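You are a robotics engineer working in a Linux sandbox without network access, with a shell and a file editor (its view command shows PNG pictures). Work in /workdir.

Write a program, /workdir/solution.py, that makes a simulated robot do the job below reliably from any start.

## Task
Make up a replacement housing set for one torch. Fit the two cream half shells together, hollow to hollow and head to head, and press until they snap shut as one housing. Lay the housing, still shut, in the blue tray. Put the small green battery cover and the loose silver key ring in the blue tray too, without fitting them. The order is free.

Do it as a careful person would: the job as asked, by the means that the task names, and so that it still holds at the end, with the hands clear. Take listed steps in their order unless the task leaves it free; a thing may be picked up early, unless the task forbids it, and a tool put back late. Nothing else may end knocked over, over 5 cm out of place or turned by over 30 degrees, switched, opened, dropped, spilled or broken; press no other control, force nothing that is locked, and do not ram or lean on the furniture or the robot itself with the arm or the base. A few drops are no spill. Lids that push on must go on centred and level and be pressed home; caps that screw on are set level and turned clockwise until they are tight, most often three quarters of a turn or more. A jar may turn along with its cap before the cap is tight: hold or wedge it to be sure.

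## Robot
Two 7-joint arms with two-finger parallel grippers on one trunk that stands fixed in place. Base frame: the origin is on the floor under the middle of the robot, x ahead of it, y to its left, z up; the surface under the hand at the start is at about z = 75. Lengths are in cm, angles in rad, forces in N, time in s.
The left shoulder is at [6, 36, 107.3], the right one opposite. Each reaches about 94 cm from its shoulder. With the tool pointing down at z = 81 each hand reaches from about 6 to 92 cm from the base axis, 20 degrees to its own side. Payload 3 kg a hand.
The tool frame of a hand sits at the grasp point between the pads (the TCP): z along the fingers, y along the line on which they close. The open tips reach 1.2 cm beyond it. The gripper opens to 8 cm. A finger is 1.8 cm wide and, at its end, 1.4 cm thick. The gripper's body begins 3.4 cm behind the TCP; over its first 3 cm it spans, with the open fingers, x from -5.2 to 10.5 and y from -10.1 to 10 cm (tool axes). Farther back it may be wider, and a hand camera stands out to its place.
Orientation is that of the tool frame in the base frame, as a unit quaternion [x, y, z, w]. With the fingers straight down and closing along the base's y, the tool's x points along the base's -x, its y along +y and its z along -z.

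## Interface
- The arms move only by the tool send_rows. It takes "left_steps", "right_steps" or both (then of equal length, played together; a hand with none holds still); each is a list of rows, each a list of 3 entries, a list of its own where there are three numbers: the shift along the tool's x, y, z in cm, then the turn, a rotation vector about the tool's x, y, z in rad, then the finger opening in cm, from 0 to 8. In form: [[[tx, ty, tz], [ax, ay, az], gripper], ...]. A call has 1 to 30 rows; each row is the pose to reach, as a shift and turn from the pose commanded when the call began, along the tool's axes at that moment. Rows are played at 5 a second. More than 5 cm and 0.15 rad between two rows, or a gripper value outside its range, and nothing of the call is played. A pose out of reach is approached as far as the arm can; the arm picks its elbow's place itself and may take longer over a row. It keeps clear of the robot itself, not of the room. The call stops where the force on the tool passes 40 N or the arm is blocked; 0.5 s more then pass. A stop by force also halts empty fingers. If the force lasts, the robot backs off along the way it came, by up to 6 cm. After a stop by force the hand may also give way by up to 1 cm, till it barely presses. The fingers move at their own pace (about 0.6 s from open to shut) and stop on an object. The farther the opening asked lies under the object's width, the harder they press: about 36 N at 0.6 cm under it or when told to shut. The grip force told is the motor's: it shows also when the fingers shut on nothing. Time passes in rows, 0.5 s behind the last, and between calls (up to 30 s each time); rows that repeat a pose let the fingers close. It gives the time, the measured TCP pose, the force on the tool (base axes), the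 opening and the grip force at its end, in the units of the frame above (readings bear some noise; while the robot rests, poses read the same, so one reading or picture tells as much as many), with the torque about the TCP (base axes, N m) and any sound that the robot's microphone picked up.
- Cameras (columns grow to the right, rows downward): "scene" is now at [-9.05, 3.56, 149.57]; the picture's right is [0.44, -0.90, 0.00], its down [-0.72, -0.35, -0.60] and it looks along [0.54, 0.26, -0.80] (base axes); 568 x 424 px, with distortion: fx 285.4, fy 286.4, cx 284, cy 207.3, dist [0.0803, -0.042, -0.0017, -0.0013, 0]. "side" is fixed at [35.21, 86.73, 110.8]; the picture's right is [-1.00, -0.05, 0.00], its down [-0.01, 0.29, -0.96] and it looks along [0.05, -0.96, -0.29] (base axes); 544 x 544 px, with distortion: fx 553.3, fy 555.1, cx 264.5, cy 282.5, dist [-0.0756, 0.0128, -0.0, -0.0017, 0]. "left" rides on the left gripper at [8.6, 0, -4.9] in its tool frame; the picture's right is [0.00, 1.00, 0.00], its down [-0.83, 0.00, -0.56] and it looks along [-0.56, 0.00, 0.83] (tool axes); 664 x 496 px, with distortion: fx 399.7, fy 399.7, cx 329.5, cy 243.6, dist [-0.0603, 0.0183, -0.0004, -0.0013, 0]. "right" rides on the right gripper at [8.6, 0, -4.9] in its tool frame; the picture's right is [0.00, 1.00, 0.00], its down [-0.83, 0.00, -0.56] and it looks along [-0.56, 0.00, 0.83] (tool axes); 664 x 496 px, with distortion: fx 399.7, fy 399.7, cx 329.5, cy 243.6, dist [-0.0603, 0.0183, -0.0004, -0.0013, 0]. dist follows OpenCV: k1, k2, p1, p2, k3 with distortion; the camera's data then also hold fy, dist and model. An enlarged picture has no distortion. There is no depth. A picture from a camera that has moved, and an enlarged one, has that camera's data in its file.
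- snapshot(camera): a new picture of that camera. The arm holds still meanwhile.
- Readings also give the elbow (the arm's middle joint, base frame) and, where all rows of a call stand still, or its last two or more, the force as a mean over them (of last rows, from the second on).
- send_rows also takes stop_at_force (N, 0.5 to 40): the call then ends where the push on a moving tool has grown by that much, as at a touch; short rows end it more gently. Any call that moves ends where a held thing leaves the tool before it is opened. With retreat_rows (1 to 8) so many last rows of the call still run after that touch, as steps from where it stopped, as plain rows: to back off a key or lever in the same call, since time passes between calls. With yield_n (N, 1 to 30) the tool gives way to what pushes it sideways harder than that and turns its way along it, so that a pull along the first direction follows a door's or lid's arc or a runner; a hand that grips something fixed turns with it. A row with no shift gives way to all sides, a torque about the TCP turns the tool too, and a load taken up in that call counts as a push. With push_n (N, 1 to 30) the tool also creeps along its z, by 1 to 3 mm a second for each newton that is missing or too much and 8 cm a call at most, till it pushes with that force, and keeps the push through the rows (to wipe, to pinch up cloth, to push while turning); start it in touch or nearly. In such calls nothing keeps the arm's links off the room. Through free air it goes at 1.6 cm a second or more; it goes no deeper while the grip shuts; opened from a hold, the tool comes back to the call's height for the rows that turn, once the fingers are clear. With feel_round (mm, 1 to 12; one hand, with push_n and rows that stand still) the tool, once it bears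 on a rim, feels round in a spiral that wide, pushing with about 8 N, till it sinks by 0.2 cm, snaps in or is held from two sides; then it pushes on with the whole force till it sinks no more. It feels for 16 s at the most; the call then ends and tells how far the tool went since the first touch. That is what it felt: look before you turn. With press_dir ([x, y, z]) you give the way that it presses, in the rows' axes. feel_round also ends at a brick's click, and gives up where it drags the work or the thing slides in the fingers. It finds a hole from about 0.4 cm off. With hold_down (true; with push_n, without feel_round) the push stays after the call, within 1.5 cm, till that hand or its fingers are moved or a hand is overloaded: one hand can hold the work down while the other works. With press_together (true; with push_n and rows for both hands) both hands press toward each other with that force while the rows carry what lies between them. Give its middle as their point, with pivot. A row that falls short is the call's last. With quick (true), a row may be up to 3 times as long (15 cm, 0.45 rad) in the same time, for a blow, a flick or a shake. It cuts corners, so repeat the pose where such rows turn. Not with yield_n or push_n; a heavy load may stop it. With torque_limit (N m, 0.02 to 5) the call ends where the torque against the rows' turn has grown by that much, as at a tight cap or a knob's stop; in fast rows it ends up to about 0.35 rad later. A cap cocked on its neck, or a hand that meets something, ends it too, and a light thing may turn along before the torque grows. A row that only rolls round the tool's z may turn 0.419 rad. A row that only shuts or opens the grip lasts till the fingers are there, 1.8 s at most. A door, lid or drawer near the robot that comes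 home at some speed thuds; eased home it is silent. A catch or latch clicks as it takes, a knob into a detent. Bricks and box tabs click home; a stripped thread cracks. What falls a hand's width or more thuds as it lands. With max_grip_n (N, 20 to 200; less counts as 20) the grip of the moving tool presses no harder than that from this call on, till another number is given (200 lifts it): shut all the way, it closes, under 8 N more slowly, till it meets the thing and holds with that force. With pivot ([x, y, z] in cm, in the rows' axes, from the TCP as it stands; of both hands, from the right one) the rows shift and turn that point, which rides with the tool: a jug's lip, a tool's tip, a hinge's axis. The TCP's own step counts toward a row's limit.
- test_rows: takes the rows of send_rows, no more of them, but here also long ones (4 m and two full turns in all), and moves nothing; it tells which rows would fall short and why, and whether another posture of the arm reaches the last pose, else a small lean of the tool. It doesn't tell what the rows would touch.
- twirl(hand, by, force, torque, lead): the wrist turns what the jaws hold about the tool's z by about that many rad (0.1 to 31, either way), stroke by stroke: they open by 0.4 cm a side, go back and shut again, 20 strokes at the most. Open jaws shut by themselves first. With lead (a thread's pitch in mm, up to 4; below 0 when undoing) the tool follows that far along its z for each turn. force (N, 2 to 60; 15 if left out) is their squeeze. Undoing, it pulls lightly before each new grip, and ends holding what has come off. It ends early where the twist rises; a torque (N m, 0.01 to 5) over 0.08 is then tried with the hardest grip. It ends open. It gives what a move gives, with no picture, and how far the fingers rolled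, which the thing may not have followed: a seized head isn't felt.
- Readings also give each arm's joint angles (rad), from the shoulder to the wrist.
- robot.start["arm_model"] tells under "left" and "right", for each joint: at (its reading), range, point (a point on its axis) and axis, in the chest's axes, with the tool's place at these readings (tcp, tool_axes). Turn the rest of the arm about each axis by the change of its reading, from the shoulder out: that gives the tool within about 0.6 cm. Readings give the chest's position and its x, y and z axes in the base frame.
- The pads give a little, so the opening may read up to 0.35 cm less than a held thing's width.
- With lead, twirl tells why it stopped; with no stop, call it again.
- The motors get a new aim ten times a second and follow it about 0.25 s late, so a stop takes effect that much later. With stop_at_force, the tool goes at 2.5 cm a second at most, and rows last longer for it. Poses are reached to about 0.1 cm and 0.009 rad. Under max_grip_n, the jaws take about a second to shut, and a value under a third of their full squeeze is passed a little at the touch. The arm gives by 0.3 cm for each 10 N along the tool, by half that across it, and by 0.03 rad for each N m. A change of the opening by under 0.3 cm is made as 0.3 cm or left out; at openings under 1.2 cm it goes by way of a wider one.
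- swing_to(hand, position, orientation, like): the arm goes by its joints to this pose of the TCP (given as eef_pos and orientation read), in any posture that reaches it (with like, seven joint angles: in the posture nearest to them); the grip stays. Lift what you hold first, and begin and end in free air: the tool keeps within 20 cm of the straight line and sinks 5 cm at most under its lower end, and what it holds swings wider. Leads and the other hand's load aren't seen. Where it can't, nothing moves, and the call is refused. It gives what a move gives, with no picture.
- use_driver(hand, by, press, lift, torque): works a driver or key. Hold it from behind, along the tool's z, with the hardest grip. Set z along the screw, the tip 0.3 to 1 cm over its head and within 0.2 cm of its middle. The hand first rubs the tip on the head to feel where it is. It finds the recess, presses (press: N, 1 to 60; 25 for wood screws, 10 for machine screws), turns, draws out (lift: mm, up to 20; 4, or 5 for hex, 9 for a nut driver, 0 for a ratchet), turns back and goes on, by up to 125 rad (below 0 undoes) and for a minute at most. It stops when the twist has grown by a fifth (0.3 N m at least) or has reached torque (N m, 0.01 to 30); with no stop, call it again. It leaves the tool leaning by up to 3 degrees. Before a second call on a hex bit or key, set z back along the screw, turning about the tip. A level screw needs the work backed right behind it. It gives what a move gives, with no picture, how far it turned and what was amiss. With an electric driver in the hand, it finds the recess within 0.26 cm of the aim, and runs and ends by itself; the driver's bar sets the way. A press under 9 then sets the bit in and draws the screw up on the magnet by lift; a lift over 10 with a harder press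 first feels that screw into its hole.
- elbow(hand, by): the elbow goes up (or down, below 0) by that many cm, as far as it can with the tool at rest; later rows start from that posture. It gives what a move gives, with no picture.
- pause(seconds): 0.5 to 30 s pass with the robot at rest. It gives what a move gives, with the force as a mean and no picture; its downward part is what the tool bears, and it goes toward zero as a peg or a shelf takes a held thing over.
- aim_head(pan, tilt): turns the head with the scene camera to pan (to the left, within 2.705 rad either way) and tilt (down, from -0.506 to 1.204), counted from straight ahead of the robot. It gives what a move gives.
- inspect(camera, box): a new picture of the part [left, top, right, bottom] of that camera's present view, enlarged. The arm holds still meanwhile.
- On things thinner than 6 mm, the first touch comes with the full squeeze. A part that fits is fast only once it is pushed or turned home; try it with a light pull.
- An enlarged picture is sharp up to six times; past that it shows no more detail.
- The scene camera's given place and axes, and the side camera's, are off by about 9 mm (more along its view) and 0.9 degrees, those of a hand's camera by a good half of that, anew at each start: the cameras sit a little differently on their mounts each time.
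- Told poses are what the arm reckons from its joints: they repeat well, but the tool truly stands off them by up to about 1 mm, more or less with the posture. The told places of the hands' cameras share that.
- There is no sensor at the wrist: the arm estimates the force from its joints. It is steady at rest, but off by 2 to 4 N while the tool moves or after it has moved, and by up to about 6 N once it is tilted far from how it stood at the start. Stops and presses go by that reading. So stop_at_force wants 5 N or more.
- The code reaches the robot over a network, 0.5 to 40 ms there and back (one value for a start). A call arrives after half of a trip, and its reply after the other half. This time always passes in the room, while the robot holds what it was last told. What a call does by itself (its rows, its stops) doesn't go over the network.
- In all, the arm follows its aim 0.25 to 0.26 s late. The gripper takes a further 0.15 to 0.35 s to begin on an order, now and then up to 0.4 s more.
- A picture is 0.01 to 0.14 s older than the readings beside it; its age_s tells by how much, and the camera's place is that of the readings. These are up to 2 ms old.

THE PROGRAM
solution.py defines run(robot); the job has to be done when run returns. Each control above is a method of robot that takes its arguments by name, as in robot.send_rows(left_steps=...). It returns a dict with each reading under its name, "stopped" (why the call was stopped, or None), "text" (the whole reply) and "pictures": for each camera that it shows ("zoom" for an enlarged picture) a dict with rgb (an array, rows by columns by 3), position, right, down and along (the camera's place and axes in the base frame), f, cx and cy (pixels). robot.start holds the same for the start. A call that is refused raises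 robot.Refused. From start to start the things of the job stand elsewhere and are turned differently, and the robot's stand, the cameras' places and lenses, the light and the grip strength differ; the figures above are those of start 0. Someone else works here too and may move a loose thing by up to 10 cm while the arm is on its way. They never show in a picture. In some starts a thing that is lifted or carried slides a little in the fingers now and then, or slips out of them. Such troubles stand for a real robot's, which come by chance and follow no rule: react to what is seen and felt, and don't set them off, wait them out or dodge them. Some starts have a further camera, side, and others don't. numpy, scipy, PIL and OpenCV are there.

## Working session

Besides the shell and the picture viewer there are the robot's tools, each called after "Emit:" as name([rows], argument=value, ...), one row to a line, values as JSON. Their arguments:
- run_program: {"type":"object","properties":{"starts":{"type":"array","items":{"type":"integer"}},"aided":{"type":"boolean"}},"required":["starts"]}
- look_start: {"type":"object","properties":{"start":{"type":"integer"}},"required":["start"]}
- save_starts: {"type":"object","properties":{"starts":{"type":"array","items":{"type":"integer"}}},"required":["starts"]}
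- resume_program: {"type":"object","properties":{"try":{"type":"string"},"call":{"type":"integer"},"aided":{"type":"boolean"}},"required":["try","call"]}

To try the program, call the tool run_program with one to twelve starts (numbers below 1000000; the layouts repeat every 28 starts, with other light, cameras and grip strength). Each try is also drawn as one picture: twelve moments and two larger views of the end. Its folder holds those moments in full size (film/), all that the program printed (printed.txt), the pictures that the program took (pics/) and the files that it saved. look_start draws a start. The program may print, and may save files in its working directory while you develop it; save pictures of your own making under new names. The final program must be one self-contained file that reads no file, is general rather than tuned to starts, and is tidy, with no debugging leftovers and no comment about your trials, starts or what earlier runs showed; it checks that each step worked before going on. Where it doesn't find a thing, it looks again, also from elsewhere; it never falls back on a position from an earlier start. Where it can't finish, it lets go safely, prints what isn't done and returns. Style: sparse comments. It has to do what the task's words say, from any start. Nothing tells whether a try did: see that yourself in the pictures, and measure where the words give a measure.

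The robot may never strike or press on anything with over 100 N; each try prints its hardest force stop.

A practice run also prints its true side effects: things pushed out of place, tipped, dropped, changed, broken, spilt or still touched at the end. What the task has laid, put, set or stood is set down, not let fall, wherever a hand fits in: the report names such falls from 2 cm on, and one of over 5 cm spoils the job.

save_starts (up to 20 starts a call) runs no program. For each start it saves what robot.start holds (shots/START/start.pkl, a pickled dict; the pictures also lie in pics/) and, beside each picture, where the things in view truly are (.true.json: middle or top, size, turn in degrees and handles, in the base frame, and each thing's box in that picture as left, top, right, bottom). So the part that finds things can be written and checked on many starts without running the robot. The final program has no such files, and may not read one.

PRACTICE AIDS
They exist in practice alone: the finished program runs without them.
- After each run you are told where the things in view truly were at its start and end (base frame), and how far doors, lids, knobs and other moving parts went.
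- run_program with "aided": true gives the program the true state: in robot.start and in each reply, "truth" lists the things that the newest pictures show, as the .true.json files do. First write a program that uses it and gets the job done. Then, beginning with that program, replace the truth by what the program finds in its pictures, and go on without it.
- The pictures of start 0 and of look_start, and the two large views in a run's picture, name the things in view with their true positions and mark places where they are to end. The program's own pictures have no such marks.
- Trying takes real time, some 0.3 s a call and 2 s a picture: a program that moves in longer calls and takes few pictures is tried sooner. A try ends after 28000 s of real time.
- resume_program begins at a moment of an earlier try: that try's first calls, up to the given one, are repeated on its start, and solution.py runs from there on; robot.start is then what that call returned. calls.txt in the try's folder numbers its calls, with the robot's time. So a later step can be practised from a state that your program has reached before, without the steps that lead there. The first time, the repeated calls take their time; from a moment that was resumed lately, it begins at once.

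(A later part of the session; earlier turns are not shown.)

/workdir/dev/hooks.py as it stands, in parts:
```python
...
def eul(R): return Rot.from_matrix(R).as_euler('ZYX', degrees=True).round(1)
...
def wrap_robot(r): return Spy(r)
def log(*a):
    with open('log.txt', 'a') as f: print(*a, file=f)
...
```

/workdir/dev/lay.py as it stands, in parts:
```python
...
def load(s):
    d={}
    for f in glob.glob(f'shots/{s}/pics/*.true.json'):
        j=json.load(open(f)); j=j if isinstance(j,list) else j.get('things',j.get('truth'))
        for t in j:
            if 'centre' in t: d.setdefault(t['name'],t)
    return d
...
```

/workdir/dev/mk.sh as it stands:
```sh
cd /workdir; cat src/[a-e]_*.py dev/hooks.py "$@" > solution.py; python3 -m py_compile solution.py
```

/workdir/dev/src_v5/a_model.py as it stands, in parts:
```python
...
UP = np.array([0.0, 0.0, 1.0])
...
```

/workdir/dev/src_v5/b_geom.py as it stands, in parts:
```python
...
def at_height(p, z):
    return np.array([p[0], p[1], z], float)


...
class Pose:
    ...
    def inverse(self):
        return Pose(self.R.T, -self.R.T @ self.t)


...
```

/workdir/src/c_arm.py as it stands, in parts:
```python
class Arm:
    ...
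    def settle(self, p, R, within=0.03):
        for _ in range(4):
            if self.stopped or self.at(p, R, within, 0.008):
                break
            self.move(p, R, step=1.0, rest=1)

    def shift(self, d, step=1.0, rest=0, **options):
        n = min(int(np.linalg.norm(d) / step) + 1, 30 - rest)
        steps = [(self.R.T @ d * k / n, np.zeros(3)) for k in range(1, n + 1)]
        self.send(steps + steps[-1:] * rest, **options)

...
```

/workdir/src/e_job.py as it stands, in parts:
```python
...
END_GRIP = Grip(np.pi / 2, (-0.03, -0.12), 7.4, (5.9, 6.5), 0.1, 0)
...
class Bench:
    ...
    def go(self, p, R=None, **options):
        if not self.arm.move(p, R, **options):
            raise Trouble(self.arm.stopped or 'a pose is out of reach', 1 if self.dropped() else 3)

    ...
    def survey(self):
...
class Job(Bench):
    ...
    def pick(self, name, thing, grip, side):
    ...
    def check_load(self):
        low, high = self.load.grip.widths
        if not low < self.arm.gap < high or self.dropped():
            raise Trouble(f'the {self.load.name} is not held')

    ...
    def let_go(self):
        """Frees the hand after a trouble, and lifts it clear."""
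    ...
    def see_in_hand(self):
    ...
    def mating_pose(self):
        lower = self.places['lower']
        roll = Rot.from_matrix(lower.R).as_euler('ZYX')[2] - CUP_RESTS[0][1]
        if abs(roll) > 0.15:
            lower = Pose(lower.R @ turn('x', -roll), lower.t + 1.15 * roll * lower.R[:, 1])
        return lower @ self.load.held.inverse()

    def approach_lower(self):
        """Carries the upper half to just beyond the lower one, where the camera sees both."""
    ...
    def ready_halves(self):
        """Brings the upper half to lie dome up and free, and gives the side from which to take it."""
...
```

Emit:
resume_program(try="066_start208", call=62, aided=true)

```text
start 208: the program ran to its end; ended at 104 s after 2 calls; force stops 0; side effects: upper shell is still touched; picture: runs/068_start208/film.png
truly, at the start (base frame, cm): lower shell middle [32.6, -16.2, 75.7], turned -26.0 degrees; blue parts tray top [44.5, 15.5, 75.3], turned 7.0 degrees; battery cover middle [55.8, -19.3, 75.2], turned 28.0 degrees; blue parts tray middle [44.5, 15.5, 77.0], turned 7.0 degrees; key ring middle [58.9, -32.0, 75.1], turned 80.0 degrees; press lever middle [63.9, 26.2, 100.2], turned to -0.0 degrees (shut 0.0, open 100.0); press ram middle [69.0, 22.0, 91.0], slid to -0.0 (shut 0.0, open 5.2); torch button middle [63.0, 36.2, 76.4], slid to -0.0 (shut 0.0, open 0.1); mating upper half middle [47.8, -3.0, 75.7], turned 90.0 degrees; screw jar middle [56.0, 41.0, 78.0], turned 90.0 degrees; torch middle [64.0, 37.0, 76.2], turned 159.0 degrees; light module middle [68.1, -27.0, 75.5], turned -96.0 degrees; torch middle [67.8, -45.2, 76.2], turned 64.0 degrees; steel parts dish middle [40.0, 47.0, 76.7], turned 90.0 degrees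; light module middle [68.4, -21.1, 75.7], turned -131.0 degrees; light module middle [72.0, -30.9, 75.5], turned -80.0 degrees
truly, at the end (base frame, cm): lower shell middle [32.6, -16.2, 75.7], turned -27.0 degrees; blue parts tray top [44.5, 15.5, 75.3], turned 7.0 degrees; battery cover middle [55.8, -19.3, 75.2], turned 28.0 degrees; blue parts tray middle [44.5, 15.5, 77.0], turned 7.0 degrees; key ring middle [58.9, -32.0, 75.1], turned 80.0 degrees; mating upper half middle [32.5, -16.1, 77.0], turned -27.0 degrees; steel parts dish middle [40.0, 47.0, 76.7], turned 90.0 degrees; light module middle [68.4, -21.1, 75.7], turned -131.0 degrees; light module middle [68.1, -27.0, 75.5], turned -96.0 degrees; pliers middle [39.9, 58.8, 75.8], turned 180.0 degrees; light module middle [71.6, -22.7, 75.7], turned -106.0 degrees; light module middle [72.3, -25.5, 75.7], turned 59.0 degrees; light module middle [72.0, -30.9, 75.5], turned -80.0 degrees; light module middle [76.3, -23.7, 75.7], turned -144.0 degrees
truly, parts that move: press lever turns from 0 (shut) to 100 (open) degrees: -0 at the start, -0 to -0 on the way, -0 at the end; press ram slides from 0 (shut) to 52 (open) mm: -0 at the start, -0 to -0 on the way, -0 at the end; torch button slides from 0 (shut) to 1 (open) mm: -0 at the start, -0 to -0 on the way, -0 at the end
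t:[-0.01 -0.01 -0.37] g6.26 f[-0.9  0.3  3. ] [([32.6, -16.2, 75.7], -27.0, 5), ([32.5, -16.1, 77.0], -27.0, 5)] stopped in row 9 (ri
```

```bash
cd /workdir && cat > dev/x_p5.py <<'EOF'

def run(robot):
    r = robot.snapshot(camera='right')
    print(robot.start['text'][:600])
    print([(t['centre'], t['yaw'], t['tilt']) for t in r.get('truth', []) if 'centre' in t and ('shell' in t['name'] or 'half' in t['name'])])
EOF
sh dev/mk.sh dev/x_p5.py; cat > dev/t42.py <<'EOF'
import glob,re,numpy as np
rows=[]
for f in sorted(glob.glob('runs/0[2-9]*/log.txt')):
    low=None; cur=None
    for l in open(f):
        m=re.match(r'lower lower \[([^\]]*)\] \[([^\]]*)\]',l)
        if m: low=np.array(m[1].split(),float); e=np.array(m[2].split(),float)
        m=re.match(r'   (touch|\d+|more) \[([^\]]*)\] \[([^\]]*)\] ([\d.]+)',l)
        if not m or low is None: continue
        d=np.array(m[2].split(),float)
        if m[1]=='touch':
            cur=dict(run=f[5:-8],r=np.linalg.norm(low[:2]-[6,-36]),low=low[:2].round(1),e=e,t=d,snap=False,last=None); rows.append(cur)
        else: cur['last']=(m[1],d[2],m[4]); cur['snap']='snap' in l
for c in sorted(rows,key=lambda c:c['r']):
    bad=not c['snap'] or c['last'][1]<-0.08 or c['t'][2]<0.06
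    if bad or c['r']<37: print('BAD' if bad else '   ',c['run'],round(c['r'],1),c['low'],c['e'],c['t'],c['last'],c['snap'])
print(len(rows), np.percentile([c['r'] for c in rows],[10,25,50,75,90]))
EOF
python3 dev/t42.py
```

```text
    049_start211 28.6 [ 29.9 -20.3] [-25.8  -2.5  -3.5] [0.02 0.   0.09] ('10', np.float64(-0.08), '6.26') True
BAD 042_start211 28.6 [ 29.9 -20.2] [-25.3  -2.5  -3.4] [-0.04  0.02  0.09] ('16', np.float64(-0.09), '6.23') True
BAD 023_start15 28.7 [ 30.  -20.2] [-25.1  -2.4  -3.1] [-0.01 -0.03  0.18] ('30', np.float64(-0.11), '6.24') True
BAD 049_start211 29.0 [ 30.1 -19.9] [-25.3  -1.6 -22.6] [ 0.04 -0.06 -0.09] None False
BAD 066_start208 31.8 [ 31.8 -17.5] [-25.2  -1.6 -22.4] [ 0.04 -0.04 -0.32] None False
    052_start251 32.7 [ 34.1 -19.3] [-71.7  -2.5  -3.2] [-0.02 -0.03  0.14] ('16', np.float64(0.02), '6.21') True
    052_start223 32.7 [ 34. -19.] [-72.9  -2.6  -3.3] [ 0.03 -0.03  0.11] ('13', np.float64(-0.04), '6.21') True
    023_start27 32.7 [ 34.1 -19.2] [-71.9  -2.5  -3.3] [-0.03 -0.02  0.14] ('20', np.float64(-0.03), '6.24') True
    066_start223 32.8 [ 34.2 -19.3] [-72.   -2.6  -3.3] [-0.06  0.01  0.13] ('13', np.float64(-0.01), '6.22') True
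    051_start223 32.8 [ 34.2 -19.4] [-71.9  -2.5  -3.4] [0.01 0.05 0.18] ('19', np.float64(0.02), '6.22') True
    030_start8 32.9 [ 34.9 -20.3] [60.  -2.5 -3.2] [ 0.03 -0.01  0.13] ('24', np.float64(0.0), '6.22') True
    042_start204 33.0 [ 34.9 -20.3] [59.9 -2.5 -2.8] [0.07 0.   0.1 ] ('16', np.float64(-0.0), '6.22') True
    066_start260 33.0 [ 35.  -20.1] [59.9 -2.5 -3.2] [-0.    0.04  0.13] ('16', np.float64(0.02), '6.22') True
BAD 066_start208 33.1 [ 32.5 -16.2] [-26.6  -2.6  -3.4] [-0.02  0.01 -0.27] None False
BAD 042_start208 33.1 [ 32.5 -16.2] [-26.5  -2.5  -3.4] [ 0.03 -0.06  0.16] ('20', np.float64(-0.2), '6.22') True
BAD 048_start208 33.1 [ 32.6 -16.3] [-56.9  -2.5  -3.4] [0.02 0.06 0.08] ('13', np.float64(-0.13), '6.22') True
BAD 030_start12 33.2 [ 32.5 -16.1] [-26.5  -2.5  -3.3] [-0.04  0.07  0.05] ('24', np.float64(-0.08), '6.23') True
    041_start5 36.6 [ 42.6 -36.4] [54.2 -2.5 -3. ] [-0.    0.04  0.13] ('20', np.float64(-0.0), '6.23') True
    042_start201 36.6 [ 42.6 -36.5] [54.2 -2.5 -3.2] [-0.01 -0.04  0.13] ('24', np.float64(0.02), '6.23') True
    037_start5 36.6 [ 42.6 -36.4] [54.2 -2.5 -2.9] [-0.04 -0.04  0.11] ('20', np.float64(-0.05), '6.23') True
    030_start5 36.6 [ 42.6 -36.4] [54.2 -2.5 -2.9] [-0.03 -0.05  0.13] ('16', np.float64(0.0), '6.2') True
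    040_start5 36.6 [ 42.6 -36.4] [54.2 -2.5 -2.8] [ 0.01 -0.01  0.11] ('16', np.float64(-0.02), '6.23') True
BAD 035_start16 41.2 [35.8 -7.6] [ 93.1  -1.6 -22.4] [ 0.01  0.05 -0.08] ('more', np.float64(-0.22), '6.23') False
BAD 036_start118 43.1 [ 41.9 -12.1] [126.4  -2.5  -3.1] [0.02 0.07 0.22] ('more', np.float64(-0.1), '6.21') False
BAD 049_start219 43.5 [35.2 -3.8] [-126.1   -2.5   -3.1] [0.02 0.01 0.15] ('34', np.float64(-0.11), '6.17') False
BAD 036_start118 43.6 [ 42.2 -11.8] [127.7  -2.5  -3.1] [-0.05 -0.01  0.19] ('30', np.float64(-0.14), '6.24') True
BAD 030_start10 48.3 [ 53.7 -28.4] [62.9 -2.5 -3.3] [-0.06 -0.02  0.05] ('20', np.float64(-0.07), '6.22') True
BAD 030_start10 52.5 [ 57.8 -27.4] [104.8  -2.5  -3. ] [0.23 0.19 1.71] None False
BAD 035_start18 54.6 [45.3  2. ] [ 73.   -1.6 -22.3] [-0.1   0.03 -0.29] None False
87 [32.78009804 36.89466125 43.58421302 48.90408781 53.60592584]
```

Emit:
resume_program(try="066_start208", call=63, aided=true)

```text
start 208: the program ran to its end; ended at 105 s after 1 calls; force stops 0; side effects: upper shell is still touched; picture: runs/069_start208/film.png
truly, at the start (base frame, cm): lower shell middle [32.6, -16.2, 75.7], turned -26.0 degrees; blue parts tray top [44.5, 15.5, 75.3], turned 7.0 degrees; battery cover middle [55.8, -19.3, 75.2], turned 28.0 degrees; blue parts tray middle [44.5, 15.5, 77.0], turned 7.0 degrees; key ring middle [58.9, -32.0, 75.1], turned 80.0 degrees; press lever middle [63.9, 26.2, 100.2], turned to -0.0 degrees (shut 0.0, open 100.0); press ram middle [69.0, 22.0, 91.0], slid to -0.0 (shut 0.0, open 5.2); torch button middle [63.0, 36.2, 76.4], slid to -0.0 (shut 0.0, open 0.1); mating upper half middle [47.8, -3.0, 75.7], turned 90.0 degrees; screw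 jar middle [56.0, 41.0, 78.0], turned 90.0 degrees; torch middle [64.0, 37.0, 76.2], turned 159.0 degrees; light module middle [68.1, -27.0, 75.5], turned -96.0 degrees; torch middle [67.8, -45.2, 76.2], turned 64.0 degrees; steel parts dish middle [40.0, 47.0, 76.7], turned 90.0 degrees; light module middle [68.4, -21.1, 75.7], turned -131.0 degrees; light module middle [72.0, -30.9, 75.5], turned -80.0 degrees
truly, at the end (base frame, cm): lower shell middle [31.9, -17.6, 75.7], turned -25.0 degrees; blue parts tray top [44.5, 15.5, 75.3], turned 7.0 degrees; battery cover middle [55.8, -19.3, 75.2], turned 28.0 degrees; blue parts tray middle [44.5, 15.5, 77.0], turned 7.0 degrees; key ring middle [58.9, -32.0, 75.1], turned 80.0 degrees; mating upper half middle [32.6, -16.1, 76.6], turned -27.0 degrees; steel parts dish middle [40.0, 47.0, 76.7], turned 90.0 degrees; light module middle [68.4, -21.1, 75.7], turned -131.0 degrees; light module middle [68.1, -27.0, 75.5], turned -96.0 degrees; pliers middle [39.9, 58.8, 75.8], turned 180.0 degrees; light module middle [71.6, -22.7, 75.7], turned -106.0 degrees; light module middle [72.3, -25.5, 75.7], turned 59.0 degrees; light module middle [72.0, -30.9, 75.5], turned -80.0 degrees; light module middle [76.3, -23.7, 75.7], turned -144.0 degrees
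truly, parts that move: press lever turns from 0 (shut) to 100 (open) degrees: -0 at the start, -0 to -0 on the way, -0 at the end; press ram slides from 0 (shut) to 52 (open) mm: -0 at the start, -0 to -0 on the way, -0 at the end; torch button slides from 0 (shut) to 1 (open) mm: -0 at the start, -0 to -0 on the way, -0 at the end
time: 105.2
left_eef_pos: [24.0, 51.98, 108.08]
left_orientation: [0.001, 1.0, 0.0, 0.0]
left_force: [-0.2, 1.3, -0.1]
left_ft_torque: [-0.06, -0.14, 0.08]
left_finger_gap: 7.99
left_grasp_force: 0.0
left_joint angles: [-0.086, -1.229, -0.504, 2.85, -0.475, 1.487, -0.227]
left_elbow: [-21.61, 37.58, 124.7]
right_eef_pos: [32.49, -16.18, 77.32]
right_orientation: [-0.524, 0.851, -0.038, -0.013]
right_force: [-0.4, 1.4, -0.7]
right_ft_torque: [-0.2, -0.06, 0.14]
right_finger_gap: 6.26
right_grasp_force: 18.6
right_joint angles: [0.965, 0.232, -0.286, 2.873, -0.077, 0.084, -0.344]
right_elbow: [1
[([31.9, -17.6, 75.7], -25.0, 22), ([32.6, -16.1, 76.6], -27.0, 5)]
```

```bash
cd /workdir && cat > dev/x_scan.py <<'EOF'

def run(robot):
    job = Job(wrap_robot(robot)); arm = job.arm
    rng = np.random.default_rng(int(abs(robot.start['right_eef_pos'][0]) * 100))
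    job.survey()
    job.tray_home = job.places['tray'].t
    done, out = 0, []
    for attempt in range(6):
        try:
            side = job.ready_halves()
            job.pick('upper', job.places['upper'], END_GRIP, side)
            job.approach_lower()
            while done < 24:
                job.see_in_hand()
                lower, goal = job.places['lower'], job.mating_pose()
                off = np.r_[rng.uniform(-0.16, 0.16, 2), 0] * (done % 4 > 0)
                goal = Pose(goal.R, goal.t + lower.R @ off)
                job.go(at_height(goal.t, max(arm.p[2] - 1, goal.t[2] + 1.2)), goal.R, step=2.0)
                job.go(goal.t + 0.5 * UP, goal.R, step=0.4, stop_at_force=8)
                arm.settle(goal.t + 0.5 * UP, goal.R)
                before = lower.R.T @ (arm.p - goal.t) + off
                arm.shift(-0.8 * UP, step=0.06, stop_at_force=5)
                at = lower.R.T @ (arm.p - goal.t) + off
                rec = dict(side=side, low=lower.t, e=eul(lower.R), before=before, at=at, h=(arm.p - goal.t)[2], stopped=bool(arm.stopped), gap=arm.gap, f=arm.force, j=arm.joints, shut=job.shut, held=job.load.held.t, after=None)
                out.append(rec); done += 1
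                pickle.dump(out, open('scan.pkl', 'wb'))
                if job.shut: return
                job.check_load()
                job.go(at_height(arm.p, goal.t[2] + 1.3), step=0.3)
                job.approach_lower()
                new = job.places['lower']
                rec['after'] = ((lower.inverse() @ new).t, eul(lower.R.T @ new.R))
                pickle.dump(out, open('scan.pkl', 'wb'))
            return
        except Trouble as t:
            log('TROUBLE', t)
            if 'to be found' in str(t): return
            job.let_go()
EOF
sh dev/mk.sh dev/x_scan.py
```

```text
(no output)
```

Emit:
run_program(starts=[12,15,8,5,6,23])

```text
start 12: the program ran to its end; ended at 224 s after 155 calls; force stops 0; side effects: none; picture: runs/070_start12/film.png
truly, at the start (base frame, cm): lower shell middle [32.6, -16.1, 75.7], turned -26.0 degrees; blue parts tray top [44.5, 15.5, 75.3], turned 7.0 degrees; battery cover middle [55.8, -19.3, 75.2], turned 28.0 degrees; blue parts tray middle [44.5, 15.5, 77.0], turned 7.0 degrees; key ring middle [58.9, -32.0, 75.1], turned 80.0 degrees; press lever middle [63.9, 26.2, 100.2], turned to -0.0 degrees (shut 0.0, open 100.0); press ram middle [69.0, 22.0, 91.0], slid to -0.0 (shut 0.0, open 5.2); mating upper half middle [47.8, -3.0, 75.7], turned 90.0 degrees; light module middle [68.1, -26.9, 75.5], turned -96.0 degrees; light module middle [68.4, -21.1, 75.7], turned -131.0 degrees; torch button middle [63.0, 36.3, 76.4], slid to -0.0 (shut 0.0, open 0.1); light module middle [71.6, -22.7, 75.7], turned -106.0 degrees; light module middle [72.3, -25.5, 75.7], turned 59.0 degrees; torch middle [64.0, 37.0, 76.2], turned 159.0 degrees; screw jar middle [56.0, 41.0, 78.0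], turned 90.0 degrees; light module middle [72.0, -30.9, 75.5], turned -80.0 degrees
truly, at the end (base frame, cm): lower shell middle [30.5, -28.2, 75.8], turned 36.0 degrees; blue parts tray top [44.5, 15.5, 75.3], turned 7.0 degrees; battery cover middle [55.8, -19.3, 75.2], turned 28.0 degrees; blue parts tray middle [44.5, 15.5, 77.0], turned 7.0 degrees; key ring middle [58.9, -32.0, 75.1], turned 80.0 degrees; mating upper half middle [32.1, -30.4, 76.1], turned 35.0 degrees; steel parts dish middle [40.0, 47.0, 76.7], turned 90.0 degrees; light module middle [68.1, -26.9, 75.5], turned -96.0 degrees; pliers middle [39.9, 58.8, 75.8], turned -180.0 degrees; light module middle [68.4, -21.1, 75.7], turned -131.0 degrees; torch middle [67.8, -45.2, 76.2], turned 64.0 degrees; light module middle [72.0, -30.9, 75.5], turned -80.0 degrees; light module middle [72.3, -25.5, 75.7], turned 59.0 degrees; light module middle [71.6, -22.7, 75.7], turned -106.0 degrees; torch middle [69.7, -51.4, 76.2], turned 54.0 degrees; light module middle [76.5, -27.5, 75.7], turned -95.0 degrees
truly, parts that move: press lever turns from 0 (shut) to 100 (open) degrees: -0 at the start, -0 to -0 on the way, -0 at the end; press ram slides from 0 (shut) to 52 (open) mm: -0 at the start, -0 to -0 on the way, -0 at the end; torch button slides from 0 (shut) to 1 (open) mm: -0 at the start, -0 to -0 on the way, -0 at the end

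start 15: the program ran to its end; ended at 420 s after 348 calls; force stops 0; side effects: none; picture: runs/070_start15/film.png
truly, at the start (base frame, cm): lower shell middle [29.9, -20.2, 75.7], turned -25.0 degrees; blue parts tray top [36.7, 17.4, 75.3], turned 143.0 degrees; battery cover middle [60.3, -17.3, 75.2], turned 18.0 degrees; blue parts tray middle [36.7, 17.4, 77.0], turned 143.0 degrees; key ring middle [60.3, -21.5, 75.1], turned -27.0 degrees; press lever middle [63.9, 26.2, 100.2], turned to -0.0 degrees (shut 0.0, open 100.0); press ram middle [69.0, 22.0, 91.0], slid to -0.0 (shut 0.0, open 5.2); light module middle [68.1, -26.9, 75.5], turned -96.0 degrees; light module middle [68.4, -21.1, 75.7], turned -131.0 degrees; light module middle [72.3, -25.5, 75.7], turned 59.0 degrees; light module middle [71.6, -22.7, 75.7], turned -106.0 degrees; light module middle [72.0, -30.9, 75.5], turned -80.0 degrees; mating upper half middle [47.8, -3.0, 75.7], turned 90.0 degrees; torch middle [67.8, -45.2, 76.2], turned 64.0 degrees; light module middle [76.5, -27.5, 75.7], turned -95.0 degrees; torch button middle [63.0, 36.3, 76.4], slid to -0.0 (shut 0.0, open 0.1)
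truly, at the end (base frame, cm): lower shell middle [16.0, -25.1, 0.7], turned -22.0 degrees; blue parts tray top [36.7, 17.4, 75.3], turned 143.0 degrees; battery cover middle [60.3, -17.3, 75.2], turned 18.0 degrees; blue parts tray middle [36.7, 17.4, 77.0], turned 143.0 degrees; key ring middle [60.3, -21.5, 75.1], turned -27.0 degrees; mating upper half middle [47.8, -3.0, 75.7], turned 90.0 degrees; light module middle [68.4, -21.1, 75.7], turned -131.0 degrees; press ram middle [69.0, 22.0, 91.0], slid to -0.0 (shut 0.0, open 5.2); light module middle [71.6, -22.7, 75.7], turned -106.0 degrees; light module middle [68.1, -26.9, 75.5], turned -96.0 degrees; press lever middle [63.9, 26.2, 100.2], turned to -0.0 degrees (shut 0.0, open 100.0); light module middle [72.3, -25.5, 75.7], turned 59.0 degrees; steel parts dish middle [40.0, 47.0, 76.7], turned 90.0 degrees; light module middle [79.8, -15.2, 75.5], turned 100.0 degrees; pliers middle [39.9, 58.8, 75.8], turned -180.0 degrees; light module middle [78.0, -21.3, 75.8], turned -68.0 degrees
truly, parts that move: press lever turns from 0 (shut) to 100 (open) degrees: -0 at the start, -0 to -0 on the way, -0 at the end; press ram slides from 0 (shut) to 52 (open) mm: -0 at the start, -0 to -0 on the way, -0 at the end; torch button slides from 0 (shut) to 1 (open) mm: -0 at the start, -0 to -0 on the way, -0 at the end

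start 8: the program ran to its end; ended at 410 s after 330 calls; force stops 0; side effects: none; picture: runs/070_start8/film.png
truly, at the start (base frame, cm): lower shell middle [34.9, -20.2, 75.7], turned 59.0 degrees; blue parts tray top [40.5, 24.1, 75.3], turned 76.0 degrees; battery cover middle [64.9, -10.0, 75.2], turned -140.0 degrees; blue parts tray middle [40.5, 24.1, 77.0], turned 76.0 degrees; key ring middle [64.0, -23.2, 75.1], turned 138.0 degrees; press lever middle [68.9, 21.2, 100.2], turned to -0.0 degrees (shut 0.0, open 100.0); press ram middle [74.0, 17.0, 91.0], slid to -0.0 (shut 0.0, open 5.2); screw jar middle [61.0, 36.0, 78.0], turned 90.0 degrees; torch button middle [68.0, 31.3, 76.4], slid to -0.0 (shut 0.0, open 0.1); torch middle [69.0, 32.0, 76.2], turned 159.0 degrees; steel parts dish middle [45.0, 42.0, 76.7], turned 90.0 degrees; mating upper half middle [52.8, -8.0, 75.7], turned 90.0 degrees; tester power slider middle [85.3, 34.9, 81.7], slid to 0.0 (shut 0.0, open 1.0); light module middle [73.4, -26.1, 75.7], turned -131.0 degrees; kitchen scale middle [71.0, 49.0, 75.9], turned 90.0 degrees; light module middle [73.1, -31.9, 75.5], turned -96.0 degrees
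truly, at the end (base frame, cm): lower shell middle [46.8, -11.8, 75.7], turned 149.0 degrees; blue parts tray top [40.5, 24.1, 75.3], turned 76.0 degrees; battery cover middle [64.9, -10.0, 75.2], turned -140.0 degrees; blue parts tray middle [40.5, 24.1, 77.0], turned 76.0 degrees; key ring middle [64.0, -23.2, 75.1], turned 138.0 degrees; mating upper half middle [45.7, -13.8, 76.1], turned 159.0 degrees; light module middle [73.4, -26.1, 75.7], turned -131.0 degrees; light module middle [73.1, -31.9, 75.5], turned -96.0 degrees; light module middle [76.6, -27.7, 75.7], turned -106.0 degrees; light module middle [77.3, -30.5, 75.7], turned 59.0 degrees; pliers middle [44.9, 53.8, 75.8], turned -180.0 degrees; light module middle [77.0, -35.9, 75.5], turned -80.0 degrees; steel parts dish middle [45.0, 42.0, 76.7], turned 90.0 degrees; light module middle [81.3, -28.7, 75.7], turned -144.0 degrees; light module middle [83.0, -26.3, 75.8], turned -68.0 degrees; light module middle [84.8, -20.2, 75.5], turned 100.0 degrees
truly, parts that move: press lever turns from 0 (shut) to 100 (open) degrees: -0 at the start, -0 to -0 on the way, -0 at the end; press ram slides from 0 (shut) to 52 (open) mm: -0 at the start, -0 to -0 on the way, -0 at the end; torch button slides from 0 (shut) to 1 (open) mm: -0 at the start, -0 to -0 on the way, -0 at the end; tester power slider slides from 0 (shut) to 10 (open) mm: 0 at the start, 0 to 0 on the way, 0 at the end

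start 5: the program ran to its end; ended at 330 s after 290 calls; force stops 0; side effects: upper shell is still touched; picture: runs/070_start5/film.png
truly, at the start (base frame, cm): lower shell middle [42.5, -36.4, 75.7], turned 54.0 degrees; blue parts tray top [49.9, 16.7, 75.3], turned 41.0 degrees; battery cover middle [60.9, -8.8, 75.2], turned 75.0 degrees; blue parts tray middle [49.9, 16.7, 77.0], turned 41.0 degrees; key ring middle [64.2, -20.2, 75.1], turned -120.0 degrees; press lever middle [68.9, 26.2, 100.2], turned to -0.0 degrees (shut 0.0, open 100.0); press ram middle [74.0, 22.0, 91.0], slid to -0.0 (shut 0.0, open 5.2); screw jar middle [61.0, 41.0, 78.0], turned 90.0 degrees; torch button middle [68.0, 36.3, 76.4], slid to -0.0 (shut 0.0, open 0.1); torch middle [69.0, 37.0, 76.2], turned 159.0 degrees; mating upper half middle [52.8, -3.0, 75.7], turned 90.0 degrees; light module middle [73.1, -26.9, 75.5], turned -96.0 degrees; steel parts dish middle [45.0, 47.0, 76.7], turned 90.0 degrees; torch middle [72.8, -45.2, 76.2], turned 64.0 degrees; light module middle [73.4, -21.1, 75.7], turned -131.0 degrees; light module middle [77.0, -30.9, 75.5], turned -80.0 degrees
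truly, at the end (base frame, cm): lower shell middle [42.4, -35.6, 75.7], turned 63.0 degrees; blue parts tray top [49.9, 16.7, 75.3], turned 41.0 degrees; battery cover middle [60.9, -8.8, 75.2], turned 75.0 degrees; blue parts tray middle [49.9, 16.7, 77.0], turned 41.0 degrees; key ring middle [64.2, -20.2, 75.1], turned -120.0 degrees; mating upper half middle [46.3, -37.6, 78.1], turned 64.0 degrees; torch middle [72.8, -45.2, 76.2], turned 64.0 degrees; light module middle [73.1, -26.9, 75.5], turned -96.0 degrees; light module middle [77.0, -30.9, 75.5], turned -80.0 degrees; light module middle [73.4, -21.1, 75.7], turned -131.0 degrees; light module middle [77.3, -25.5, 75.7], turned 59.0 degrees; light module middle [76.6, -22.7, 75.7], turned -106.0 degrees; torch middle [79.6, -48.0, 76.2], turned -70.0 degrees; light module middle [82.7, -35.7, 75.7], turned -17.0 degrees; light module middle [81.5, -27.5, 75.7], turned -95.0 degrees; light module middle [81.3, -23.7, 75.7], turned -144.0 degrees
truly, parts that move: press lever turns from 0 (shut) to 100 (open) degrees: -0 at the start, -0 to -0 on the way, -0 at the end; press ram slides from 0 (shut) to 52 (open) mm: -0 at the start, -0 to -0 on the way, -0 at the end; torch button slides from 0 (shut) to 1 (open) mm: -0 at the start, -0 to -0 on the way, -0 at the end

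start 6: the program ran to its end; ended at 528 s after 424 calls; force stops 0; side effects: upper shell is still touched; picture: runs/070_start6/film.png
truly, at the start (base frame, cm): lower shell middle [41.9, -12.2, 75.7], turned 126.0 degrees; blue parts tray top [42.4, 28.4, 75.3], turned 98.0 degrees; battery cover middle [66.5, -7.4, 75.2], turned -137.0 degrees; blue parts tray middle [42.4, 28.4, 77.0], turned 98.0 degrees; key ring middle [61.3, -15.6, 75.1], turned 24.0 degrees; press lever middle [68.9, 26.2, 100.2], turned to -0.0 degrees (shut 0.0, open 100.0); press ram middle [74.0, 22.0, 91.0], slid to -0.0 (shut 0.0, open 5.2); light module middle [73.4, -21.1, 75.7], turned -131.0 degrees; light module middle [73.1, -26.9, 75.5], turned -96.0 degrees; mating upper half middle [52.8, -3.0, 75.7], turned 90.0 degrees; light module middle [76.6, -22.7, 75.7], turned -106.0 degrees; light module middle [77.3, -25.5, 75.7], turned 59.0 degrees; light module middle [77.0, -30.9, 75.5], turned -80.0 degrees; light module middle [81.3, -23.7, 75.7], turned -144.0 degrees; screw jar middle [61.0, 41.0, 78.0], turned 90.0 degrees; light module middle [81.5, -27.5, 75.7], turned -95.0 degrees
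truly, at the end (base frame, cm): lower shell middle [42.0, -12.4, 75.7], turned 130.0 degrees; blue parts tray top [42.4, 28.4, 75.3], turned 98.0 degrees; battery cover middle [66.5, -7.4, 75.2], turned -137.0 degrees; blue parts tray middle [42.4, 28.4, 77.0], turned 98.0 degrees; key ring middle [61.3, -15.6, 75.1], turned 24.0 degrees; mating upper half middle [45.4, -9.5, 77.9], turned 131.0 degrees; light module middle [73.4, -21.1, 75.7], turned -131.0 degrees; light module middle [73.1, -26.9, 75.5], turned -96.0 degrees; light module middle [76.6, -22.7, 75.7], turned -106.0 degrees; light module middle [77.3, -25.5, 75.7], turned 59.0 degrees; steel parts dish middle [45.0, 47.0, 76.7], turned 90.0 degrees; light module middle [81.3, -23.7, 75.7], turned -144.0 degrees; light module middle [83.0, -21.3, 75.8], turned -68.0 degrees; light module middle [84.8, -15.2, 75.5], turned 100.0 degrees; pliers middle [44.9, 58.8, 75.8], turned -180.0 degrees; light module middle [85.0, -21.4, 75.7], turned -45.0 degrees
truly, parts that move: press lever turns from 0 (shut) to 100 (open) degrees: -0 at the start, -0 to -0 on the way, -0 at the end; press ram slides from 0 (shut) to 52 (open) mm: -0 at the start, -0 to -0 on the way, -0 at the end; torch button slides from 0 (shut) to 1 (open) mm: -0 at the start, -0 to -0 on the way, -0 at the end

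start 23: the program ran to its end; ended at 323 s after 224 calls; force stops 0; side effects: lower shell was dropped, not set down; picture: runs/070_start23/film.png
truly, at the start (base frame, cm): lower shell middle [35.3, -3.7, 75.7], turned -126.0 degrees; blue parts tray top [40.0, 19.5, 75.3], turned -16.0 degrees; battery cover middle [52.7, -3.9, 75.2], turned -26.0 degrees; blue parts tray middle [40.0, 19.5, 77.0], turned -16.0 degrees; key ring middle [54.3, -27.3, 75.1], turned 108.0 degrees; press lever middle [63.9, 26.2, 100.2], turned to -0.0 degrees (shut 0.0, open 100.0); press ram middle [69.0, 22.0, 91.0], slid to -0.0 (shut 0.0, open 5.2); mating upper half middle [47.8, -3.0, 75.7], turned 90.0 degrees; light module middle [68.4, -21.1, 75.7], turned -131.0 degrees; light module middle [68.1, -27.0, 75.5], turned -96.0 degrees; screw jar middle [56.0, 41.0, 78.0], turned 90.0 degrees; torch button middle [63.0, 36.2, 76.4], slid to -0.0 (shut 0.0, open 0.1); light module middle [71.6, -22.7, 75.7], turned -106.0 degrees; light module middle [72.3, -25.5, 75.7], turned 59.0 degrees; torch middle [64.0, 37.0, 76.2], turned 159.0 degrees; light module middle [72.0, -30.9, 75.5], turned -80.0 degrees
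truly, at the end (base frame, cm): lower shell middle [45.4, -13.9, 0.7], turned 146.0 degrees; blue parts tray top [40.0, 19.5, 75.3], turned -16.0 degrees; battery cover middle [52.7, -3.9, 75.2], turned -26.0 degrees; blue parts tray middle [40.0, 19.5, 77.0], turned -16.0 degrees; key ring middle [54.3, -27.3, 75.1], turned 108.0 degrees; mating upper half middle [38.1, 0.8, 75.7], turned -101.0 degrees; steel parts dish middle [40.0, 47.0, 76.7], turned 90.0 degrees; pliers middle [39.9, 58.8, 75.8], turned 180.0 degrees; press ram middle [69.0, 22.0, 91.0], slid to -0.0 (shut 0.0, open 5.2); press lever middle [63.9, 26.2, 100.2], turned to -0.0 degrees (shut 0.0, open 100.0); light module middle [68.4, -21.1, 75.7], turned -131.0 degrees; light module middle [68.1, -27.0, 75.5], turned -96.0 degrees; light module middle [71.6, -22.7, 75.7], turned -106.0 degrees; torch button middle [63.0, 36.2, 76.4], slid to -0.0 (shut 0.0, open 0.1); screw jar middle [56.0, 41.0, 78.0], turned 90.0 degrees
truly, parts that move: press lever turns from 0 (shut) to 100 (open) degrees: -0 at the start, -0 to -0 on the way, -0 at the end; press ram slides from 0 (shut) to 52 (open) mm: -0 at the start, -0 to -0 on the way, -0 at the end; torch button slides from 0 (shut) to 1 (open) mm: -0 at the start, -0 to -0 on the way, -0 at the end
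```

```bash
cd /workdir && cat > dev/t43.py <<'EOF'
import glob,pickle,sys,numpy as np
for f in sorted(glob.glob(f'runs/{sys.argv[1]}_*/scan.pkl')):
    print(f)
    for r in pickle.load(open(f,'rb')):
        a=r['after']
        s='   lost' if a is None else f"{a[0][0]:+.2f} {a[0][1]:+.2f} y{a[1][0]:+.1f} r{a[1][2]:+.0f}"
        print(f" s{r['side']} r{r['e'][2]:+.0f} off {r['before'][0]:+.2f} {r['before'][1]:+.2f} h{r['h']:+.2f} {'S' if r['stopped'] else '-'}{'' if r['gap']>6.1 else r['gap']}{' SNAP' if r['shut'] else ''} > {s}")
EOF
python3 dev/t43.py 070
```

```text
runs/070_start12/scan.pkl
 s0 r-3 off +0.03 -0.00 h+0.13 S > -0.02 -0.03 y-0.6 r-0
 s0 r-3 off +0.03 -0.04 h+0.15 S > -0.01 -0.03 y-0.5 r-0
 s0 r-3 off +0.02 -0.11 h-0.31 - >    lost
runs/070_start15/scan.pkl
 s0 r-3 off +0.01 -0.02 h+0.13 S > +0.01 +0.04 y-0.4 r-0
 s0 r-3 off +0.08 +0.04 h+0.10 S > +0.10 +0.02 y-0.0 r-0
 s0 r-3 off +0.11 +0.14 h+0.18 S > +0.05 +0.13 y-4.8 r+0
 s0 r-3 off +0.19 +0.04 h+0.13 S > +0.11 +0.04 y-0.6 r-0
 s0 r-3 off +0.05 +0.06 h+0.11 S > +0.01 +0.06 y-0.8 r-0
 s0 r-3 off +0.09 +0.02 h+0.11 S > +0.12 +0.00 y-0.4 r+0
 s0 r-3 off +0.10 +0.06 h+0.18 S > +0.14 +0.16 y-4.0 r-0
 s0 r-3 off +0.10 -0.09 h+0.16 S > +0.09 -0.05 y-1.4 r-0
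 s0 r-3 off +0.03 -0.02 h+0.14 S > -0.08 -0.04 y-0.5 r+0
 s0 r-3 off +0.10 +0.06 h+0.14 S > +0.11 +0.01 y-0.7 r+0
 s0 r-3 off +0.07 -0.01 h+0.10 S > +0.05 -0.01 y-0.5 r-0
 s0 r-3 off +0.04 -0.05 h+0.12 S > +0.06 -0.05 y-0.5 r-0
 s0 r-3 off +0.06 -0.02 h+0.10 S > +0.04 -0.05 y-0.3 r+0
 s0 r-3 off -0.04 +0.21 h+0.20 S > -0.03 +0.18 y+5.8 r-0
 s0 r-3 off +0.05 -0.09 h+0.17 S > +0.04 -0.09 y-0.1 r+0
 s0 r-3 off +0.15 +0.09 h+0.19 S > -0.10 -0.16 y-5.3 r-0
 s0 r-3 off -0.05 -0.02 h+0.11 S > -0.08 -0.01 y-0.9 r-0
 s0 r-3 off +0.04 -0.04 h+0.12 S > +0.02 -0.08 y-1.0 r+0
 s0 r-3 off -0.05 -0.12 h+0.11 S > -0.07 -0.12 y-0.6 r-0
 s0 r-3 off +0.20 -0.13 h-0.01 S > -0.04 +0.18 y+1.1 r+0
 s0 r-3 off +0.04 -0.03 h+0.12 S > +0.05 -0.00 y-0.5 r-0
 s0 r-3 off +0.13 +0.07 h+0.18 S > +0.10 +0.02 y-6.4 r-0
 s0 r-3 off +0.04 +0.02 h+0.15 S > +0.01 -0.02 y-0.3 r+0
 s0 r-3 off +0.09 -0.17 h-0.35 - >    lost
runs/070_start23/scan.pkl
 s0 r-4 off +0.03 -0.04 h-0.24 - >    lost
 s0 r-3 off +0.00 -0.09 h+0.15 S > -0.06 -0.04 y+0.1 r+0
 s0 r-3 off -0.03 -0.09 h+0.16 S > +0.01 -0.10 y-3.5 r-0
 s0 r-3 off -0.10 -0.14 h+0.13 S > +0.07 -0.01 y-0.9 r-0
 s0 r-3 off +0.07 -0.05 h+0.09 S > +0.06 -0.06 y-0.5 r+0
 s0 r-3 off -0.10 -0.09 h+0.13 S > +0.16 +0.06 y-1.1 r-0
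 s0 r-3 off -0.01 -0.16 h+0.17 S > +0.01 -0.17 y-3.4 r-0
 s0 r-3 off +0.05 +0.06 h+0.13 S > +0.06 +0.01 y-0.5 r-0
 s0 r-4 off +0.03 -0.01 h-0.32 - >    lost
runs/070_start5/scan.pkl
 s1 r-3 off -0.05 +0.03 h+0.23 S > -0.05 +0.00 y+5.0 r+0
 s1 r-3 off -0.18 -0.09 h+0.15 S > -0.14 -0.04 y+0.6 r+0
 s1 r-3 off +0.03 -0.03 h+0.15 S > +0.02 -0.01 y+0.7 r-0
 s1 r-3 off -0.04 +0.18 h+0.18 S > +0.38 +0.22 y-11.4 r-1
 s1 r-3 off +0.04 -0.03 h+0.15 S > +0.03 +0.05 y+0.8 r+0
 s1 r-3 off +0.09 +0.05 h+0.13 S > +0.09 +0.08 y+0.5 r+0
 s1 r-3 off -0.17 -0.11 h+0.14 S > -0.19 -0.02 y+1.0 r-0
 s1 r-3 off +0.24 +0.09 h+0.16 S > +0.12 +0.06 y+14.2 r+0
 s1 r-3 off +0.02 +0.01 h+0.15 S > +0.00 +0.04 y+0.3 r+0
 s1 r-3 off -0.04 +0.12 h+0.20 S > +0.17 +0.00 y-2.7 r-0
 s1 r-3 off -0.05 +0.04 h+0.01 S > +0.07 -0.22 y-0.4 r-0
 s1 r-3 off -0.01 -0.05 h+0.11 S > +0.01 -0.02 y+0.6 r+0
 s1 r-3 off -0.03 -0.02 h+0.12 S > -0.03 +0.06 y+0.4 r+0
 s1 r-3 off -0.14 +0.01 h+0.13 S > -0.19 -0.02 y+0.1 r-0
 s1 r-3 off +0.13 +0.02 h+0.14 S > +0.10 +0.13 y-3.6 r-0
 s1 r-3 off +0.15 -0.09 h+0.14 S > +0.14 -0.02 y+0.3 r-0
 s1 r-3 off +0.03 +0.03 h+0.14 S > +0.08 +0.05 y+0.4 r+0
 s1 r-3 off +0.07 -0.04 h+0.13 S > +0.04 -0.01 y+0.7 r-0
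 s1 r-3 off +0.03 -0.02 h+0.11 S > +0.03 +0.06 y+0.6 r+0
 s1 r-3 off -0.11 +0.03 h+0.14 S > -0.15 +0.07 y+0.3 r-0
 s1 r-3 off +0.05 -0.01 h+0.12 S > +0.02 +0.05 y+0.8 r+0
 s1 r-3 off -0.02 -0.06 h+0.12 S > -0.01 +0.00 y+0.3 r-0
 s1 r-3 off -0.11 -0.05 h+0.15 S > -0.09 -0.05 y+0.3 r+0
 s1 r-3 off +0.19 -0.14 h+0.11 S > +0.16 -0.10 y-0.1 r-0
runs/070_start6/scan.pkl
 s1 r-3 off +0.07 -0.07 h+0.14 S > +0.03 -0.02 y+0.4 r-0
 s1 r-3 off -0.07 -0.19 h+0.13 S > +0.11 +0.03 y-1.5 r-0
 s1 r-3 off +0.02 +0.06 h+0.17 S > -0.03 +0.07 y-2.4 r-0
 s1 r-3 off -0.09 +0.10 h+0.17 S > -0.12 +0.15 y+0.6 r+0
 s1 r-3 off +0.07 +0.01 h+0.13 S > +0.04 +0.08 y+0.5 r+0
 s1 r-3 off -0.13 +0.02 h+0.15 S > -0.14 +0.07 y+0.4 r-0
 s1 r-3 off -0.03 -0.01 h+0.19 S > -0.03 +0.08 y+0.8 r+0
 s1 r-3 off -0.16 -0.01 h-0.04 S > +0.42 -0.00 y+0.9 r-0
 s1 r-3 off -0.04 -0.00 h+0.10 S > -0.04 +0.05 y+0.8 r+0
 s1 r-3 off +0.09 +0.09 h+0.19 S > +0.12 +0.19 y-5.4 r-0
 s1 r-3 off +0.20 +0.06 h+0.14 S > +0.12 +0.11 y+0.8 r+0
 s1 r-3 off +0.09 -0.17 h+0.16 S > +0.10 -0.12 y+4.8 r-0
 s1 r-3 off +0.03 -0.05 h+0.14 S > +0.03 +0.05 y+0.9 r+0
 s1 r-3 off -0.05 +0.04 h+0.16 S > -0.06 +0.13 y+0.8 r+0
 s1 r-3 off -0.11 +0.02 h+0.13 S > -0.17 +0.09 y+0.8 r+0
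 s1 r-3 off -0.06 -0.04 h+0.15 S > -0.05 +0.03 y+0.3 r-0
 s1 r-3 off +0.03 -0.02 h+0.17 S > +0.01 +0.08 y+0.6 r+0
 s1 r-3 off -0.09 -0.14 h+0.23 S > -0.10 -0.03 y-3.3 r+0
 s1 r-3 off +0.05 -0.15 h+0.18 S > -0.00 -0.11 y+0.4 r-0
 s1 r-3 off -0.18 +0.07 h+0.17 S > -0.17 +0.10 y+0.4 r+0
 s1 r-3 off +0.03 -0.08 h+0.13 S >    lost
 s1 r-3 off +0.14 +0.05 h+1.10 S4.58 >    lost
 s1 r-3 off -0.03 +0.01 h+0.22 S > -0.10 +0.07 y-0.0 r+0
 s1 r-3 off -0.18 +0.18 h+0.19 S >    lost
runs/070_start8/scan.pkl
 s1 r-3 off -0.05 +0.06 h+0.12 S > -0.10 +0.09 y+0.6 r+0
 s1 r-3 off -0.01 -0.17 h+0.13 S > -0.04 -0.12 y+0.1 r-0
 s1 r-3 off +0.02 -0.09 h+0.15 S > -0.02 -0.04 y+0.7 r+0
 s1 r-3 off +0.11 -0.14 h-0.36 - >    lost
 s1 r-3 off +0.01 +0.03 h+0.14 S > +0.04 +0.14 y+0.6 r+0
 s1 r-3 off +0.12 -0.22 h+0.19 S > +0.10 -0.13 y+4.7 r+0
 s1 r-3 off +0.14 -0.10 h+0.18 S > +0.11 -0.07 y+4.2 r+0
 s1 r-3 off +0.08 +0.17 h+0.18 S > +0.05 +0.16 y+4.9 r+0
 s1 r-3 off -0.01 -0.00 h-0.28 - >    lost
 s1 r-22 off -0.08 -0.24 h-0.15 - >    lost
 s1 r-3 off +0.13 -0.16 h+0.19 S > +0.08 -0.16 y+5.7 r+0
 s1 r-3 off +0.25 -0.02 h+0.14 S > +0.22 +0.04 y+5.3 r+0
 s1 r-3 off +0.02 +0.00 h+0.12 S > +0.03 +0.04 y+0.7 r+0
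 s1 r-3 off +0.06 -0.18 h+0.16 S >    lost
 s1 r-3 off -0.03 -0.21 h-0.24 - >    lost
```

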